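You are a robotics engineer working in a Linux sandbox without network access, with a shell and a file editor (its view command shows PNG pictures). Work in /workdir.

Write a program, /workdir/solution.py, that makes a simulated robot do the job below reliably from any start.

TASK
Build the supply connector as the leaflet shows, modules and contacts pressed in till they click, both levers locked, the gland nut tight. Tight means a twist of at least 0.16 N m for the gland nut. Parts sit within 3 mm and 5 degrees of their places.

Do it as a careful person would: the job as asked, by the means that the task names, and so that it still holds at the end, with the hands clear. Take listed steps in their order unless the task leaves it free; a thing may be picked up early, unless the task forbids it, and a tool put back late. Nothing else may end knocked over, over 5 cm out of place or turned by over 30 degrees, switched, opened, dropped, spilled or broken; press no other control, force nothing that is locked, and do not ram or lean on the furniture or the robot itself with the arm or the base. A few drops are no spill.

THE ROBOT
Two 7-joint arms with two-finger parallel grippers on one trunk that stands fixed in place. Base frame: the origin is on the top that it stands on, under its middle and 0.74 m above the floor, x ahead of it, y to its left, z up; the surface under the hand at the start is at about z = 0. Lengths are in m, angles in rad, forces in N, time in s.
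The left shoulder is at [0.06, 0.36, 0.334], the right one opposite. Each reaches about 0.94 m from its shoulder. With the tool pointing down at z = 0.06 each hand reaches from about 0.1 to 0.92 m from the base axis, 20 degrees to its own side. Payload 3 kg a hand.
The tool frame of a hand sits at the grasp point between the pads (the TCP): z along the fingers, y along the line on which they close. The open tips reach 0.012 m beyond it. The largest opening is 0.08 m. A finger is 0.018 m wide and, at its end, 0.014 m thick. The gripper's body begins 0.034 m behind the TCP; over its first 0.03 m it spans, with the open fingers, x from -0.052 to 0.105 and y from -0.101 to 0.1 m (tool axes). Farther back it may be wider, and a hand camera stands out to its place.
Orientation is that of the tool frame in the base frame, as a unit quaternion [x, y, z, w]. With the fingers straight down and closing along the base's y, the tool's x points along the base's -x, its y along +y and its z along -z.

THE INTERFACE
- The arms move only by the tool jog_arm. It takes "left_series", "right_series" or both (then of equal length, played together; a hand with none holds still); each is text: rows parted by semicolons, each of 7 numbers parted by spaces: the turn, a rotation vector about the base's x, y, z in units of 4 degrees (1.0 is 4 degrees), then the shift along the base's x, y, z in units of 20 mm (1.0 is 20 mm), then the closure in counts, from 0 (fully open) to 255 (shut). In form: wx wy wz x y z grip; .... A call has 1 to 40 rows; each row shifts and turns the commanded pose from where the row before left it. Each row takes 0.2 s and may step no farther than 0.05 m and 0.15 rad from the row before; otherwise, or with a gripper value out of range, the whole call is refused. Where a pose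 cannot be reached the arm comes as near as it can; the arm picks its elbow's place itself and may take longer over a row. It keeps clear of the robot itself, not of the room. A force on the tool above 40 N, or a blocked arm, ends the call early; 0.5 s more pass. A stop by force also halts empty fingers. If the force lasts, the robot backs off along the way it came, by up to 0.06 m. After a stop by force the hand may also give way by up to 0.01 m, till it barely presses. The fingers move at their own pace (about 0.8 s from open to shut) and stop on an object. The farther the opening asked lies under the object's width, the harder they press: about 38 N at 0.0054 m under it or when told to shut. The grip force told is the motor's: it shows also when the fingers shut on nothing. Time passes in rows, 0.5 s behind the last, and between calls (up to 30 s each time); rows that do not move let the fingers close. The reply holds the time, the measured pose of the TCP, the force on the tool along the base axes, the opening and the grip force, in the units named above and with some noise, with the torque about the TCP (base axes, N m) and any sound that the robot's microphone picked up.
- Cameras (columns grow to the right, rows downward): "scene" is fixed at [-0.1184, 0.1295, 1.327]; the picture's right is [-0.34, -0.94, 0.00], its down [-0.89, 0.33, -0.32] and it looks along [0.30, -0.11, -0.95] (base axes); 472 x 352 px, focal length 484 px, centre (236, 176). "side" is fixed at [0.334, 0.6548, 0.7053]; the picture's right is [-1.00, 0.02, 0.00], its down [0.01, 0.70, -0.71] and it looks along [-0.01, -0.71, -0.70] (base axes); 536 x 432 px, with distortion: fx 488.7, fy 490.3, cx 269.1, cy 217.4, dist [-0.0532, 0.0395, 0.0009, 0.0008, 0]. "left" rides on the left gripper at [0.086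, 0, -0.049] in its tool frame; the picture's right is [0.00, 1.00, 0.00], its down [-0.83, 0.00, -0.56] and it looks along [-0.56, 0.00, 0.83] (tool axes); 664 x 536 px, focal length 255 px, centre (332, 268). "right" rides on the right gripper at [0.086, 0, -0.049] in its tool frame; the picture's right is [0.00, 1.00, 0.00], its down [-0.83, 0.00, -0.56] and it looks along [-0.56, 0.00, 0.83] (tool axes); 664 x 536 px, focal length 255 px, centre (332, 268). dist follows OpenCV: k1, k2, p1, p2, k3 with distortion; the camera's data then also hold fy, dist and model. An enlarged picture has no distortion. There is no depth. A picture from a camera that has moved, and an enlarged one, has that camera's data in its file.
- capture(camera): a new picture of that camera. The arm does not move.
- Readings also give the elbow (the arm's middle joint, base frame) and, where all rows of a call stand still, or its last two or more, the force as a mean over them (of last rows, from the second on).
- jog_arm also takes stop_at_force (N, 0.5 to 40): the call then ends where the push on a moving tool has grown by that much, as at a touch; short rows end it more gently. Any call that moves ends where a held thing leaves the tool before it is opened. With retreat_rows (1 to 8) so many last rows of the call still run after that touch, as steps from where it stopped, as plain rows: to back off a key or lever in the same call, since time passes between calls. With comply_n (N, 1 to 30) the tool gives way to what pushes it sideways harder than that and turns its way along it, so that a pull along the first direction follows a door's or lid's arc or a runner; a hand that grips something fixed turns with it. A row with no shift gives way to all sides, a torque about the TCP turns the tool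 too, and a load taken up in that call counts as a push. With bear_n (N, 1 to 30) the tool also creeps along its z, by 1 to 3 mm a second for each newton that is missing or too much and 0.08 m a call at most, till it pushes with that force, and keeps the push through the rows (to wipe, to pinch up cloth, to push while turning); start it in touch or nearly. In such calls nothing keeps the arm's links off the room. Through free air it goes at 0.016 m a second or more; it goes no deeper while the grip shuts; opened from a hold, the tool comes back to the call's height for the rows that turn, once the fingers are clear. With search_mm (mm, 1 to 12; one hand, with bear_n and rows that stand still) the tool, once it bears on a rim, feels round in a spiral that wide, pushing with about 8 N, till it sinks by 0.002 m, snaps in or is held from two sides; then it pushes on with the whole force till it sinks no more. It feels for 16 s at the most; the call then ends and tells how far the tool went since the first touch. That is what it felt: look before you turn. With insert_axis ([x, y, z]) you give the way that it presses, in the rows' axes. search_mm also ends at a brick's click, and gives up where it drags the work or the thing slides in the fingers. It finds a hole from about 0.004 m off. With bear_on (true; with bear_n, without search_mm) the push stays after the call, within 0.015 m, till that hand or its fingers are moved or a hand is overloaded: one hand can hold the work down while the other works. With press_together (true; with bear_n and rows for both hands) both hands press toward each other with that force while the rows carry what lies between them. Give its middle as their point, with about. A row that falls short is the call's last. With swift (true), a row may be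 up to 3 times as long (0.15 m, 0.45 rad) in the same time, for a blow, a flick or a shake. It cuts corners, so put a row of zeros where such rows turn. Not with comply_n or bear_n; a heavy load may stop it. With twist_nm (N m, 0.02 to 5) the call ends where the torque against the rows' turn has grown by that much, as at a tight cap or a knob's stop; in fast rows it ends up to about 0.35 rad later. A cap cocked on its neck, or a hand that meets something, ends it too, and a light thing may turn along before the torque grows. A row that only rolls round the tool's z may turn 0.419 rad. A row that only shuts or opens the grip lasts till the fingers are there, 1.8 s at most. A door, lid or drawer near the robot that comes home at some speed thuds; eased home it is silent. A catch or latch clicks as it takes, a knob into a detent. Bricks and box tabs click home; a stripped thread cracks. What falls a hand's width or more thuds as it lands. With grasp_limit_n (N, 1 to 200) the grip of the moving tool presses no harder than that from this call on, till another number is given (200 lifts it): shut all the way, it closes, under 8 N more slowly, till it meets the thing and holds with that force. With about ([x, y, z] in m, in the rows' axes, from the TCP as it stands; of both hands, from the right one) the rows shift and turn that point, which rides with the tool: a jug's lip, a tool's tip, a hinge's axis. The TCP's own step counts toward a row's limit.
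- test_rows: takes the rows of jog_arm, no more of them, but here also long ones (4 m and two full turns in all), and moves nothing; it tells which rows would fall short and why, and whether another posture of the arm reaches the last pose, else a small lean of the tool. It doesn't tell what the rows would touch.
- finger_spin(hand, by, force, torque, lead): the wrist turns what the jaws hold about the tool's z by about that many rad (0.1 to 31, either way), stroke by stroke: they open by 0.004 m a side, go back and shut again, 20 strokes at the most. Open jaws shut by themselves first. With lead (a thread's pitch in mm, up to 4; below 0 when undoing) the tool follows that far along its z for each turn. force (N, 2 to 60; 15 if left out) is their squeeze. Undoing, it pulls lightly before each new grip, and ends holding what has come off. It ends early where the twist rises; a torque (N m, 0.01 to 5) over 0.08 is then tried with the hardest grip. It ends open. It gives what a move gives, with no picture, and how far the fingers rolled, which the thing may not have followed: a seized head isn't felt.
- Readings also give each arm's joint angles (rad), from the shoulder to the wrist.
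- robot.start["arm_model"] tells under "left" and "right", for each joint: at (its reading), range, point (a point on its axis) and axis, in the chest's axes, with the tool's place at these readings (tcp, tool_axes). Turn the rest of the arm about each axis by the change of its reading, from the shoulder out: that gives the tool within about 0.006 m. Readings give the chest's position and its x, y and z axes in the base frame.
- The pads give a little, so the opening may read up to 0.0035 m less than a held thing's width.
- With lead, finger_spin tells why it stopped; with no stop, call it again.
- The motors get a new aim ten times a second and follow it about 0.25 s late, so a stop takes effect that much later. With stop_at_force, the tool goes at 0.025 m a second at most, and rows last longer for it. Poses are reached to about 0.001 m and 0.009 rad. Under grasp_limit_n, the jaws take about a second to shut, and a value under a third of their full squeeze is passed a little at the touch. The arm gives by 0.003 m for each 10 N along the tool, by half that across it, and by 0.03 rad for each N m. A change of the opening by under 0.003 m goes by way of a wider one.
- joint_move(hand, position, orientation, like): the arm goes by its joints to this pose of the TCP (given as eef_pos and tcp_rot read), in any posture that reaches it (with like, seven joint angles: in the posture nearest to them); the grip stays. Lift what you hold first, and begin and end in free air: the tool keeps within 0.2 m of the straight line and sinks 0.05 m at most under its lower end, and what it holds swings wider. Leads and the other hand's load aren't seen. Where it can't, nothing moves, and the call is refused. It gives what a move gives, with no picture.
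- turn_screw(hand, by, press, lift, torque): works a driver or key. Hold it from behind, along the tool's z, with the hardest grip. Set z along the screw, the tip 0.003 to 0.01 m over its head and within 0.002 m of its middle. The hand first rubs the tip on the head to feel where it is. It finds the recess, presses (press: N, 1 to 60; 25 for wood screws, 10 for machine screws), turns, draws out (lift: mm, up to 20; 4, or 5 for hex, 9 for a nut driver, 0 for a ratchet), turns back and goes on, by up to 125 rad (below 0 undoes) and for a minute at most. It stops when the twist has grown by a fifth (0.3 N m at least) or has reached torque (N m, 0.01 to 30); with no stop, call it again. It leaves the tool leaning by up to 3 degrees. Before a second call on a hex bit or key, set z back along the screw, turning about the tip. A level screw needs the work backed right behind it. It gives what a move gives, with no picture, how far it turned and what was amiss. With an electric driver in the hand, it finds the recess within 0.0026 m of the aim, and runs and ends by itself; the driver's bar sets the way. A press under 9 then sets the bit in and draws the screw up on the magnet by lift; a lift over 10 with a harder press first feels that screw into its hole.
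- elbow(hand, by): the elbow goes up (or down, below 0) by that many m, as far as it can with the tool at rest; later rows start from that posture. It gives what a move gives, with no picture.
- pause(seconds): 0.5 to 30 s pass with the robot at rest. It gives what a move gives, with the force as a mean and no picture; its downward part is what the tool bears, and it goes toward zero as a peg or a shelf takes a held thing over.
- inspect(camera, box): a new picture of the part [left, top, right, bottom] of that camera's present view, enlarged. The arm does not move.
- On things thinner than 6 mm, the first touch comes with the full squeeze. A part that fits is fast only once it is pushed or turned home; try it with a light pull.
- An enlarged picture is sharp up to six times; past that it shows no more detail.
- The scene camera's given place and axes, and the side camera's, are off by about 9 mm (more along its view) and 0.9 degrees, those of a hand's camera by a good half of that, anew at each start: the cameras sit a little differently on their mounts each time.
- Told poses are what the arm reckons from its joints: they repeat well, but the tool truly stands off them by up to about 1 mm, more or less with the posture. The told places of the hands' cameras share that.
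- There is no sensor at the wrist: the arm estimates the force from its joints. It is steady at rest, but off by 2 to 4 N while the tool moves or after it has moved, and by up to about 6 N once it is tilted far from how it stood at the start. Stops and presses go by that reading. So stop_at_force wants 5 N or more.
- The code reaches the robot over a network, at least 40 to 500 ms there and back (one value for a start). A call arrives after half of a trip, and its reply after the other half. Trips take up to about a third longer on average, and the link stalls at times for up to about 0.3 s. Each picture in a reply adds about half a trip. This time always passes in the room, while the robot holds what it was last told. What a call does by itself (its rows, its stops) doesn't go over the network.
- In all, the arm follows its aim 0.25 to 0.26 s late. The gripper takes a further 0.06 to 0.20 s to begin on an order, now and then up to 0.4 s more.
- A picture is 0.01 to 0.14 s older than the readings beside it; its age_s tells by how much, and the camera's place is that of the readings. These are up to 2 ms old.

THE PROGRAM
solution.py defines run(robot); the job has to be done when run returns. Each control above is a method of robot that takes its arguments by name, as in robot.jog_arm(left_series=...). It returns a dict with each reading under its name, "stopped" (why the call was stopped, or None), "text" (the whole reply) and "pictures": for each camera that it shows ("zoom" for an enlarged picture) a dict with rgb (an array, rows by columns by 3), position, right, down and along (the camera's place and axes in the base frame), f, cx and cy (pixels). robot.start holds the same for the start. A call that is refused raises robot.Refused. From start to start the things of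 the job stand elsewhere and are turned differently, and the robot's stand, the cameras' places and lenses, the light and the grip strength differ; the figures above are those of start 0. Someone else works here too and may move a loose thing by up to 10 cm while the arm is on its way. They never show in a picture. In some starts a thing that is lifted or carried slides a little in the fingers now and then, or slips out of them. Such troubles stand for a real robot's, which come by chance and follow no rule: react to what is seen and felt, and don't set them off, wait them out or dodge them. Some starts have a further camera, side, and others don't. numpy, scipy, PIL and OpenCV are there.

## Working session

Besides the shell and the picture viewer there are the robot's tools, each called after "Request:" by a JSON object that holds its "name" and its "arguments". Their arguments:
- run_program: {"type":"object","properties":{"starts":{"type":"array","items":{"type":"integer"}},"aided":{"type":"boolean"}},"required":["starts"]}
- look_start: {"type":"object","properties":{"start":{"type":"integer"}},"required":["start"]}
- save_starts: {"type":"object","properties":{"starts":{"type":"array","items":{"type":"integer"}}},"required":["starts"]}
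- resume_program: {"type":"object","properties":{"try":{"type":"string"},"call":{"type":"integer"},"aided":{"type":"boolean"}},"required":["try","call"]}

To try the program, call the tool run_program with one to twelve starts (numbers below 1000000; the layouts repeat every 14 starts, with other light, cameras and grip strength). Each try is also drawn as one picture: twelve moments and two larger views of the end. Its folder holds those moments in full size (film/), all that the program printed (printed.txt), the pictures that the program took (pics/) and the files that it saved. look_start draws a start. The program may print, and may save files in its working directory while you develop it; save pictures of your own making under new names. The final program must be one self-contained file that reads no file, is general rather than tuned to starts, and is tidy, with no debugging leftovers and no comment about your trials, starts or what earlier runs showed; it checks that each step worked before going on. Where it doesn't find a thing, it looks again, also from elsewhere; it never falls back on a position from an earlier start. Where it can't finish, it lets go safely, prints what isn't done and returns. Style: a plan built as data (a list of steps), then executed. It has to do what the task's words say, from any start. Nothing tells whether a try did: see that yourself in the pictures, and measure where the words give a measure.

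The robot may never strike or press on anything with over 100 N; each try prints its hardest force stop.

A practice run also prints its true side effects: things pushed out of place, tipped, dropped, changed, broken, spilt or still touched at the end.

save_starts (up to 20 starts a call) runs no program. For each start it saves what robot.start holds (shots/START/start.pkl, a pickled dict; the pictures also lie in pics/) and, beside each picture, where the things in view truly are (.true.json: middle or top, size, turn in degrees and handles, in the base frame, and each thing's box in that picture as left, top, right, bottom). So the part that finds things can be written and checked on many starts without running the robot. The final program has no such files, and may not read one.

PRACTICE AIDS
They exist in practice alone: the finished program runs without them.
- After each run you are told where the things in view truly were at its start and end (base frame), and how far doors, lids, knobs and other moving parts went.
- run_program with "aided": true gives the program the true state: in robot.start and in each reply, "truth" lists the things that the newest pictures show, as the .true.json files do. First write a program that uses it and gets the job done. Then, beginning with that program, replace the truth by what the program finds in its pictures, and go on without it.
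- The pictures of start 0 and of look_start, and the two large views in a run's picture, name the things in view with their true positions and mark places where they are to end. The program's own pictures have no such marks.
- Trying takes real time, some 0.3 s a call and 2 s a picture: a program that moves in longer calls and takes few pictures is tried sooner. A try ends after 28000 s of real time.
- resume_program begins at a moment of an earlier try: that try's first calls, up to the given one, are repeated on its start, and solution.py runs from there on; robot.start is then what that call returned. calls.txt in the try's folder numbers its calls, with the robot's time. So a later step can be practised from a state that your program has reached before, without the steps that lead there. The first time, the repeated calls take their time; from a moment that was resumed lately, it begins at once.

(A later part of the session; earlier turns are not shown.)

View /tmp/chk_075_start168.png

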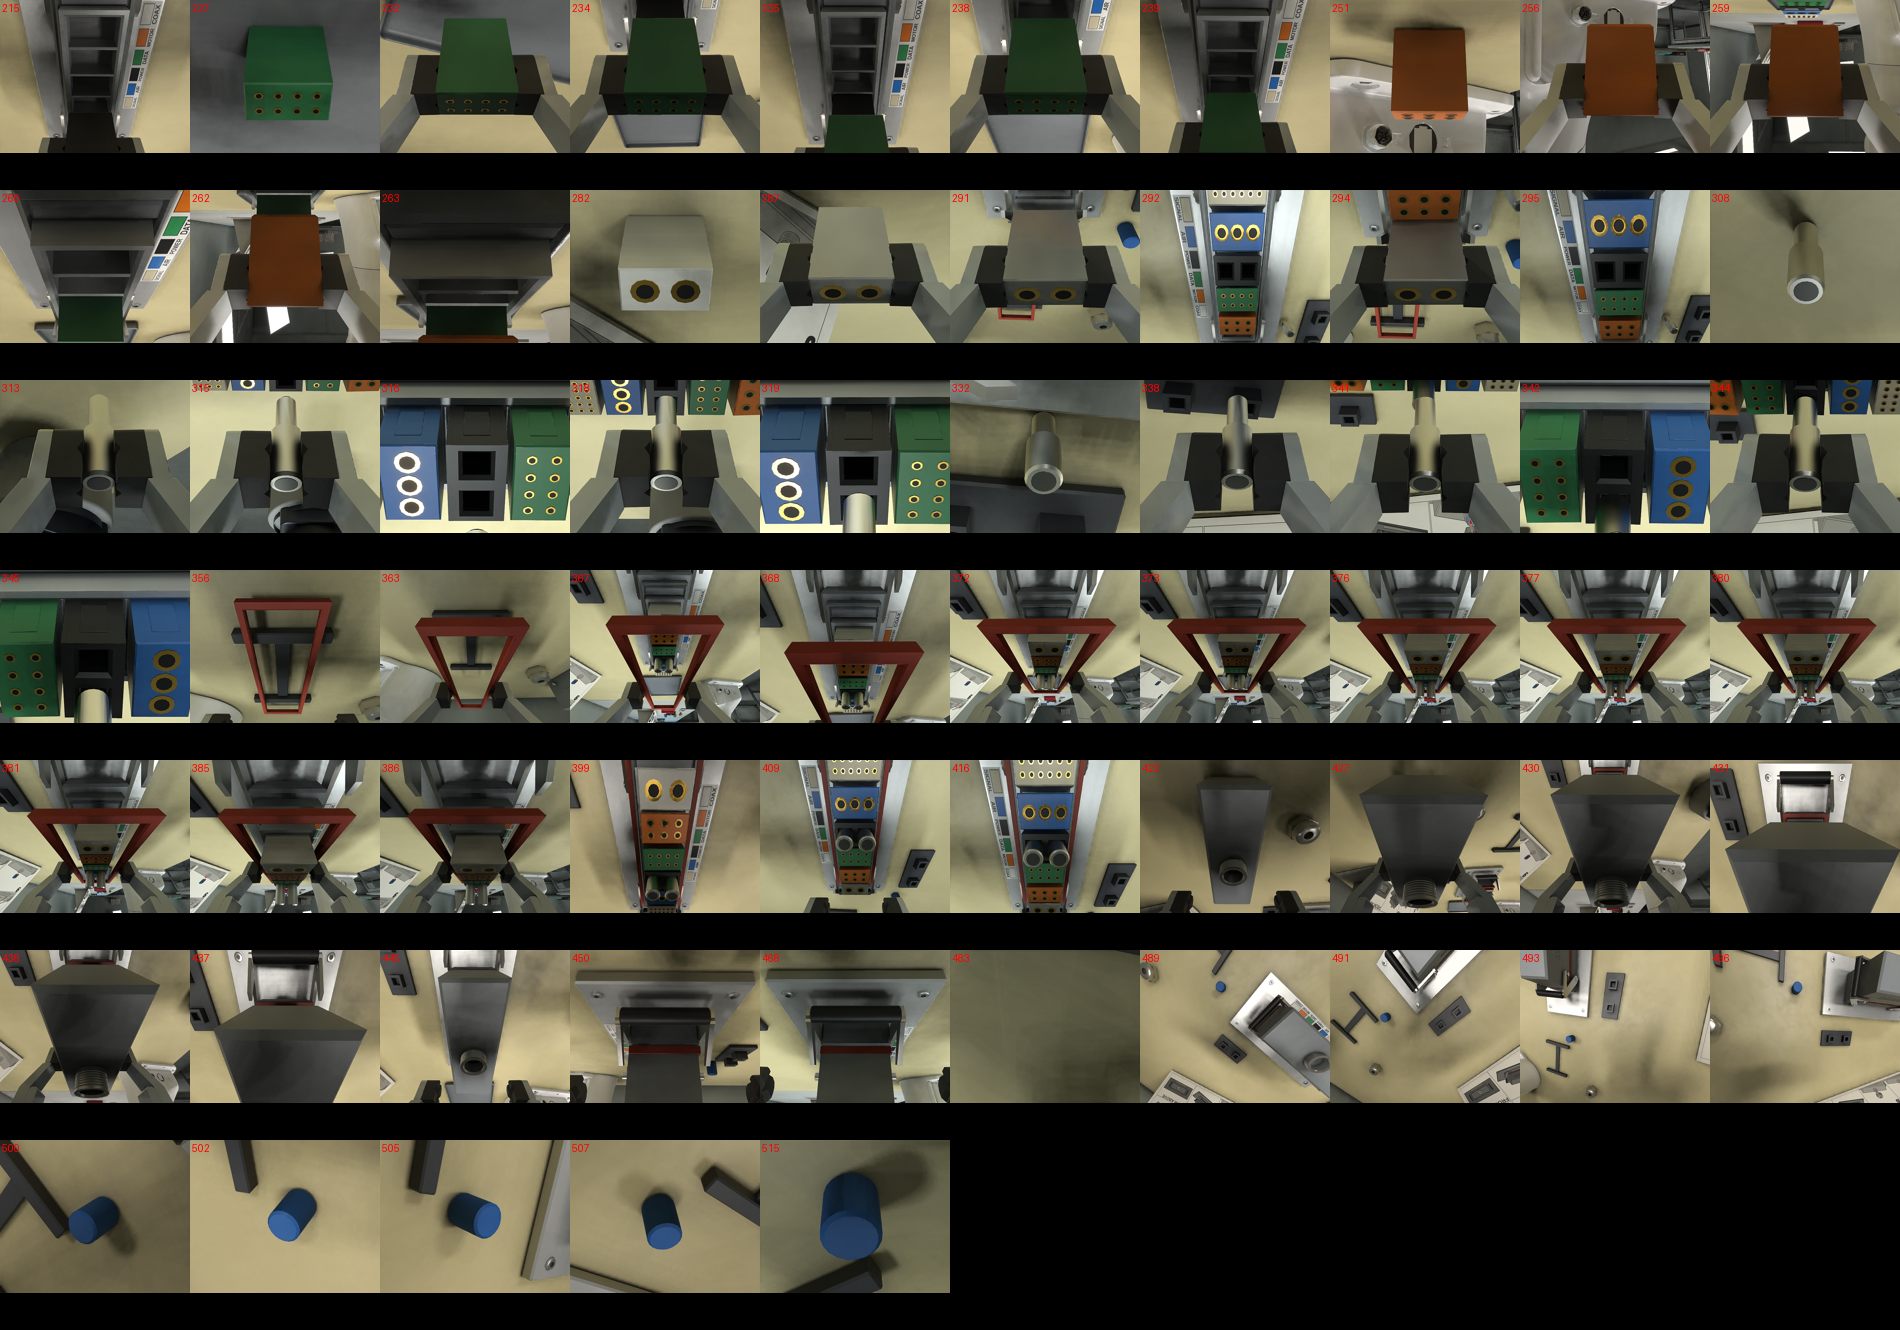

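View /tmp/chk_074_start173.png

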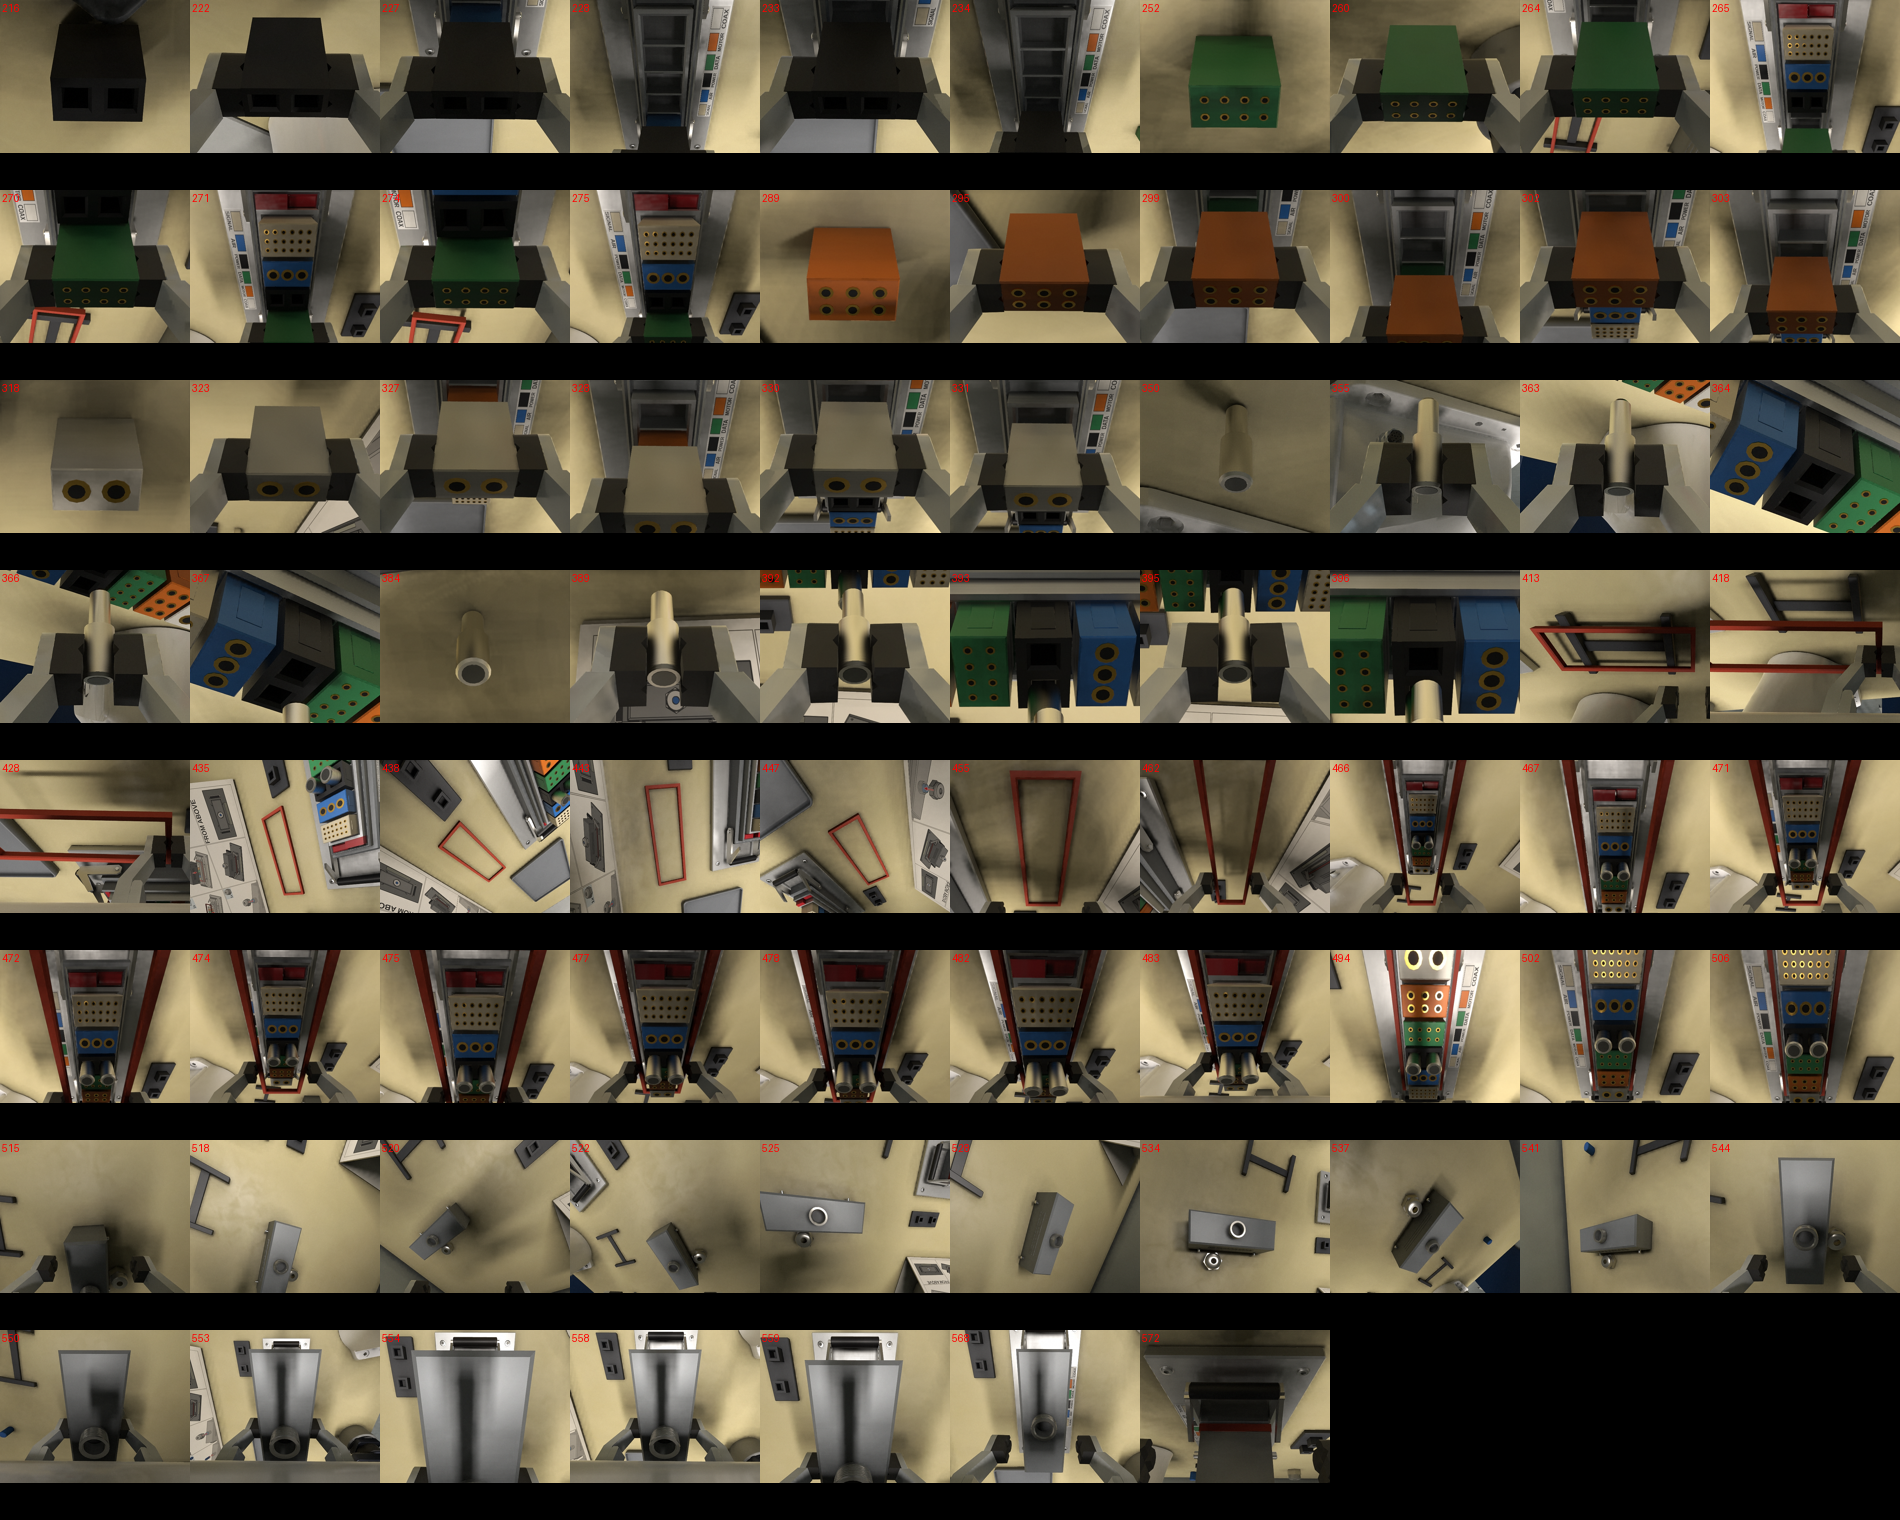

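```bash
cd /workdir; sed -n 412,436p runs/074_start173/calls.txt | tr '\n' ';'; echo; ls runs/074_start173/pics | awk -F_ '$1>=413 && $1<=435' | tr '\n' ' '; echo; sed -n 2520,2700p solution.py
```

```text
412 813.2 s joint_move;413 813.5 s inspect;414 815.3 s inspect;415 818.1 s jog_arm;416 819.8 s jog_arm;417 821.4 s jog_arm;418 821.7 s inspect;419 823.6 s inspect;420 825.5 s jog_arm;421 825.8 s inspect;422 827.6 s inspect;423 829.8 s jog_arm;424 830.0 s inspect;425 831.7 s inspect;426 833.6 s jog_arm;427 835.2 s jog_arm;428 836.8 s jog_arm;429 837.1 s inspect;430 838.5 s inspect;431 840.5 s jog_arm;432 843.3 s jog_arm;433 845.0 s jog_arm;434 846.8 s jog_arm;435 848.0 s jog_arm;436 851.2 s joint_move;
413_zoom.json 413_zoom.png 418_zoom.json 418_zoom.png 428_zoom.json 428_zoom.png 435_zoom.json 435_zoom.png 
        cell.lose(thing, "is not in its seat")
    return fit.pose.p[2] - home.p[2]


def reach(cell, tools, costs, opening, without, approach=HOVER):
    """Brings the handier hand above the best of some tool poses; returns the hand and the pose's number."""
    options = []
    for hand in HANDS:
        space = cell.space(hand, without, other_at_rest=True)
        slack = space.tool_slack(np.array([tool.p for tool in tools]), np.array([tool.R for tool in tools]), opening)
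        costs_here = np.where(slack > 0, costs + MM / (np.abs(slack) + MM), np.inf)
        options.append((*handiest(cell, space, tools, costs_here, approach), hand))
    _, number, q, hand = min(options, key=lambda option: option[0])
    if number is None:
        raise Trouble("no hand can get there")
    cell.take_turn(hand)
    cell.set_fingers(hand, opening, grasp_limit_n=FULL_GRIP)
    cell.go(hand, q)
    return hand, number


def press(cell, thing, host, seat):
    """Presses a part home with the fingertips; returns the hand and by how much each press found it too high."""
    fitting, heights = FITTINGS[thing.kind], []
    for spots in fitting.pads:
        yaws = np.array([90, 270] if fitting.straddle else [90, 270, 0, 180]) * DEG
        tips = [seat * Pose(np.array(spot) * MM + Z * FINGER_TIP, pointing_down(yaw)) for spot in spots for yaw in yaws]
        costs = np.repeat(np.arange(len(spots)), len(yaws))
        hand, number = reach(cell, [host.pose * tip.shifted(Z * MM) for tip in tips], costs, fitting.straddle, [thing])
        home = look_at_host(cell, hand, host) * tips[number]
        cell.settle(hand, home.shifted(Z * (fitting.mouth + 5) * MM))
        push_home(cell, hand, home, fitting)
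        heights.append(cell.tool(hand).p[2] - home.p[2])
        rise(cell, hand)
    return hand, np.array(heights)


def in_guide(thing, seat):
    """Whether a part stands in the mouth of its seat."""
    for twin in twins(thing, thing.pose):
        offset = seat.inv() * twin
        if (np.hypot(*offset.p[:2]) < 3 * MM and offset.p[2] < (FITTINGS[thing.kind].mouth - 2) * MM
                and seat.gap(twin)[1] < 12 * DEG):
            return True
    return False


def off_by(thing, seat):
    """How far the point of a part that is furthest from its place in a seat is from there."""
    places = seat(thing.shape.skin)
    return min(np.linalg.norm(twin(thing.shape.skin) - places, axis=1).max() for twin in twins(thing, thing.pose))


def unjam(cell, thing, pick, host):
    """Draws a jammed module or contact out; if the frame comes along, both are put back."""
    take(cell, thing, pick, 0.02)
    if came_along(cell, pick.hand, host, 0.02):
        let_go(cell, pick.hand)
        raise Trouble(f"the {thing.name} is wedged in the {host.name}")
    rise(cell, pick.hand, HOVER - 0.02)


def put_in(cell, thing, host, seat):
    """Takes a loose part to its seat and lets it go there; returns the hand and by how much it felt too high."""
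    thing.seat = host.pose * seat
    goals = seat_goals(thing, thing.seat)
    for _ in range(3):
        pick = plan_pick(cell, thing, goals)
        if pick or not goals.approach:
            break
        regrip(cell, thing)
        open_levers(cell)
    if not pick:
        raise Trouble(f"no grip takes the {thing.name} to its seat")
    if thing.jammed and FITTINGS[thing.kind].clicks:
        unjam(cell, thing, pick, host)
    else:
        take(cell, thing, pick, HOVER if goals.approach else 0.02)
    require_firm_grip(cell, pick.hand)
    goal = host.pose.inv() * goals.poses[deliver(cell, pick.hand, goals)]
    cell.clicks, lift = 0, round(goal.p[2] - seat.p[2], 4)
    felt = insert(cell, pick.hand, host, goal.shifted(-Z * lift), lift)
    let_go(cell, pick.hand)
    return pick.hand, felt


def is_home(cell, hand, thing, host, seat, felt):
    """Whether a part that felt too high by so much is home: by its click, or else by sight."""
    if FITTINGS[thing.kind].clicks:
        return felt < 3 * MM if cell.clicks else -2 * MM < felt < 1.2 * MM and cell.tries > 1
    leeway = 0.25 * MM * cell.tries
    return felt < 2 * MM + leeway and excess_height(cell, hand, thing, host, seat) < 3 * MM + 2 * leeway


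def fit_part(cell, name, host_name, seat):
    """Puts a part into its seat on a host, presses it home and checks that it is."""
    if name not in cell.things and cell.searches_in_vain < 4:
        search(cell, cell.last_seen)
    if name not in cell.things:
        raise Trouble(f"the {name} is nowhere to be seen")
    thing, host = cell.things[name], cell.things[host_name]
    fitting, hand, felt = FITTINGS[thing.kind], None, np.inf
    open_levers(cell)
    if thing.jammed or not in_guide(thing, host.pose * seat):
        hand, felt = put_in(cell, thing, host, seat)
    thing.pose = host.pose * seat
    if not is_home(cell, hand, thing, host, seat, felt):
        hand, heights = press(cell, thing, host, seat)
        latched = fitting.clicks and cell.clicks
        if heights.min() < -3.2 * MM and not latched:
            cell.lose(thing, "is not in its seat")
        if heights.max() > 5 * MM and not latched:
            thing.pose = thing.pose.shifted(Z * heights.mean())
            look_closely(cell, thing)
            thing.jammed = off_by(thing, host.pose * seat) > 4 * MM
        if heights.max() > 5 * MM or not is_home(cell, hand, thing, host, seat, heights.max()):
            raise Trouble(f"the {name} does not go home")
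    thing.fitted, thing.latched_in = True, host_name * fitting.clicks


# ------------------------------------------------------- levers and the nut

def lever_path(base, name, R, angles):
    """Tool poses that keep the pads on a lever's roller at some angles; a hand that isn't level stays further back."""
    depth = PAD_MIDDLE + 0.025 * abs(R[2, 1])
    return [Pose((base * lever_pose(name, angle)).p - R[:, 2] * depth, R) for angle in angles]


def reach_lever(cell, lever, start, end):
    """Brings an open hand before a lever that is to be swung between two angles; returns the hand and its axes.

    Close to the foot of an arm the hand has to tip sideways.
    """
    outward, options = cell.housing.R @ rot(Z, LEVERS[lever.name]) @ Y, []
    for hand, lean, side, tip in product(HANDS, np.radians([25, 15, 35, 45, 55]), (1, -1), np.radians([0, 6, -6])):
        along, closing = -Z * np.cos(lean) - outward * np.sin(lean), side * np.cross(outward, Z)
        R = np.c_[np.cross(closing, along), closing, along] @ rot(X, tip)
        path = lever_path(cell.housing, lever.name, R, np.linspace(end, start, 5))
        path = [backed(path[0], 0.04), *path, backed(path[-1])]
        space = cell.space(hand, [lever], other_at_rest=True)
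        slack = space.tool_slack(np.array([tool.p for tool in path]), R, WIDEST, 5 * MM * bool(tip)).min()
        q, cost = cell.ranked(hand, *space.postures_along(path), REST_POSTURE) if slack > 0 else ((), ())
        if len(q):
            cost = 0.5 * cost[0] + 3 * abs(lean - 25 * DEG) + 30 * abs(tip) + 3 * MM / (slack + MM)
            options.append((cost, len(options), hand, R, q))
    if not options:
        raise Trouble(f"no hand can get at the {lever.name}")
    _, _, hand, R, q = sorted(options)[cell.tries // 2 % len(options)]
    cell.take_turn(hand)
    cell.set_fingers(hand, WIDEST, grasp_limit_n=FULL_GRIP)
    cell.go(hand, q)
    return hand, R


def grips_lever(cell, hand):
    return abs(cell.set_fingers(hand, 0) - LEVER_WIDTH) < 5 * MM


def swing_lever(cell, lever, start, end):
    """Takes a lever by the ends of its roller and swings it from one angle to another, or to a stop before that.

    Returns the angle that it is felt to stay at, and whether it has met a stop.
    """
    hand, R = reach_lever(cell, lever, start, np.clip(end, 0, LEVER_TRAVEL))
    base = look_at_host(cell, hand, cell.things["housing"])
    angles = np.linspace(start, end, round(abs(end - start) / (4 * DEG)) + 1)
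    path, outcome = lever_path(base, lever.name, R, angles), None
    cell.settle(hand, backed(path[0], 0.035))
    cell.jog(hand, [path[0]], 0.025, rest=2, stop_at_force=8)
    if cell.tool(hand).gap(path[0])[0] < 4 * MM and grips_lever(cell, hand):
        unloaded = cell.force(hand)
        stopped = (cell.jog(hand, path[:-4], 0.025, stop_at_force=30)
                   or cell.jog(hand, path[-4:], 0.008, rest=2, stop_at_force=20))
        angle = np.clip(angles[np.argmin([cell.tool(hand).gap(tool)[0] for tool in path])], 0, LEVER_TRAVEL)
        at_stop = stopped or np.linalg.norm(cell.force(hand) - unloaded) > 10
        lever.pose, cell.aims[hand] = cell.housing * lever_pose(lever.name, angle), cell.tool(hand)
        cell.set_fingers(hand, WIDEST)
        outcome = (angle, at_stop) if grips_lever(cell, hand) else None
    cell.set_fingers(hand, WIDEST)
    cell.jog(hand, [backed(cell.tool(hand), 0.04)], 0.06, rest=2)
    if not outcome:
```

```bash
cd /workdir; sed -n 2790,2878p solution.py; grep -n "print(" solution.py
```

```text
        print("Not seen so far:", ", ".join(missing(cell)))


NUT_SEAT = Pose(Z * 72.4 * MM)
PLAN = [
    Step("raising the hands", raise_hands),
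    Step("finding the housing", find_housing, tries=2),
    *[Step(f"calibrating the {hand} camera", calibrate, (hand,), 5) for hand in HANDS],
    Step("finding the parts", survey, tries=2),
    Step("the frame in the housing", fit_part, ("frame", "housing", Pose(Z * 40 * MM))),
    *[Step(f"the {name} in the frame", fit_part, (name, "frame", Pose([0, (2.5 - k) * POCKET_PITCH, 3 * MM])))
      for k, name in enumerate(MODULES)],
    *[Step(f"the {name} in the black module", fit_part, (name, "black module", Pose([side * HOLE_OFFSET, 0, 20 * MM])))
      for name, side in zip(SORTS["contact"].names, (1, -1))],
    Step("the gasket on the housing", fit_part, ("gasket", "housing", Pose(Z * 36 * MM))),
    Step("the hood on the housing", fit_part, ("hood", "housing", Pose(Z * 42 * MM))),
    *[Step(f"locking the {name}", lock_lever, (name,), 6) for name in LEVERS],
    Step("the plug in the hood", fit_part, ("plug", "hood", Pose(Z * 66 * MM))),
    Step("the nut on the hood", fit_part, ("nut", "hood", NUT_SEAT)),
    Step("tightening the nut", tighten_nut, (NUT_SEAT, 68 * MM, 0.3), 4),
]


def recover(cell):
    """After a failed try: lifts the hands clear and puts down what they hold."""
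    for hand in HANDS:
        if cell.loads[hand] and cell.loads[hand][0].gives and cell.opening(hand) > 0.054:
            set_down_blindly(cell, hand)    # round the modules the gasket springs back, and slips if it is drawn off
        for _ in range(3):
            try:
                if not cell.loads[hand] and cell.opening(hand) > cell.openings[hand] + LETTING_GO:
                    cell.set_fingers(hand, cell.opening(hand) + 2 * LETTING_GO)
                if cell.tool(hand).p[2] < 0.19:
                    rise(cell, hand, min(0.19 - cell.tool(hand).p[2], 0.05))
                if cell.loads[hand]:
                    put_down(cell, hand)
                elif cell.tool(hand).p[2] < HOVER:      # something of the robot is in the way above it
                    cell.rest(hand)
                break
            except (Trouble, cell.robot.Refused) as trouble:
                print(f"While clearing the {hand} hand: {trouble}")
        if cell.loads[hand]:
            set_down_blindly(cell, hand)


def set_down_blindly(cell, hand):
    """Lowers the held part until it touches whatever is under it, and lets it go."""
    thing = cell.loads[hand][0]
    try:
        cell.jog(hand, [cell.tool(hand).shifted(-Z * cell.tool(hand).p[2])], 0.025, stop_at_force=6)
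        let_go(cell, hand)
        cell.lose(thing, "was set down out of place")
    except Lost as lost:
        print(lost)


def carry_out(cell, step):
    cell.grasps_used, cell.clicks = [], 0
    for cell.tries in range(step.tries):
        cell.failed_grasps = list(cell.grasps_used)
        try:
            step.action(cell, *step.arguments)
            return True
        except (Trouble, cell.robot.Refused, ValueError, LookupError) as trouble:
            print(f"Trouble with {step.title}: {trouble}")
            recover(cell)
    return False


def withdraw(cell):
    for hand in HANDS:
        try:
            cell.rest(hand)
        except Trouble as trouble:
            print(f"The {hand} arm stays where it is: {trouble}")


def execute(cell, plan):
    for number, step in enumerate(plan):
        if not carry_out(cell, step):
            print("Not done:", "; ".join(left.title for left in plan[number:]))
            break
    else:
        print("The connector is built.")
    withdraw(cell)


def run(robot):
    execute(Cell(robot), PLAN)
2381:        print(f"Putting the {thing.name} down by feel.")
2790:        print("Not seen so far:", ", ".join(missing(cell)))
2830:                print(f"While clearing the {hand} hand: {trouble}")
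2843:        print(lost)
2854:            print(f"Trouble with {step.title}: {trouble}")
2864:            print(f"The {hand} arm stays where it is: {trouble}")
2870:            print("Not done:", "; ".join(left.title for left in plan[number:]))
2873:        print("The connector is built.")
```

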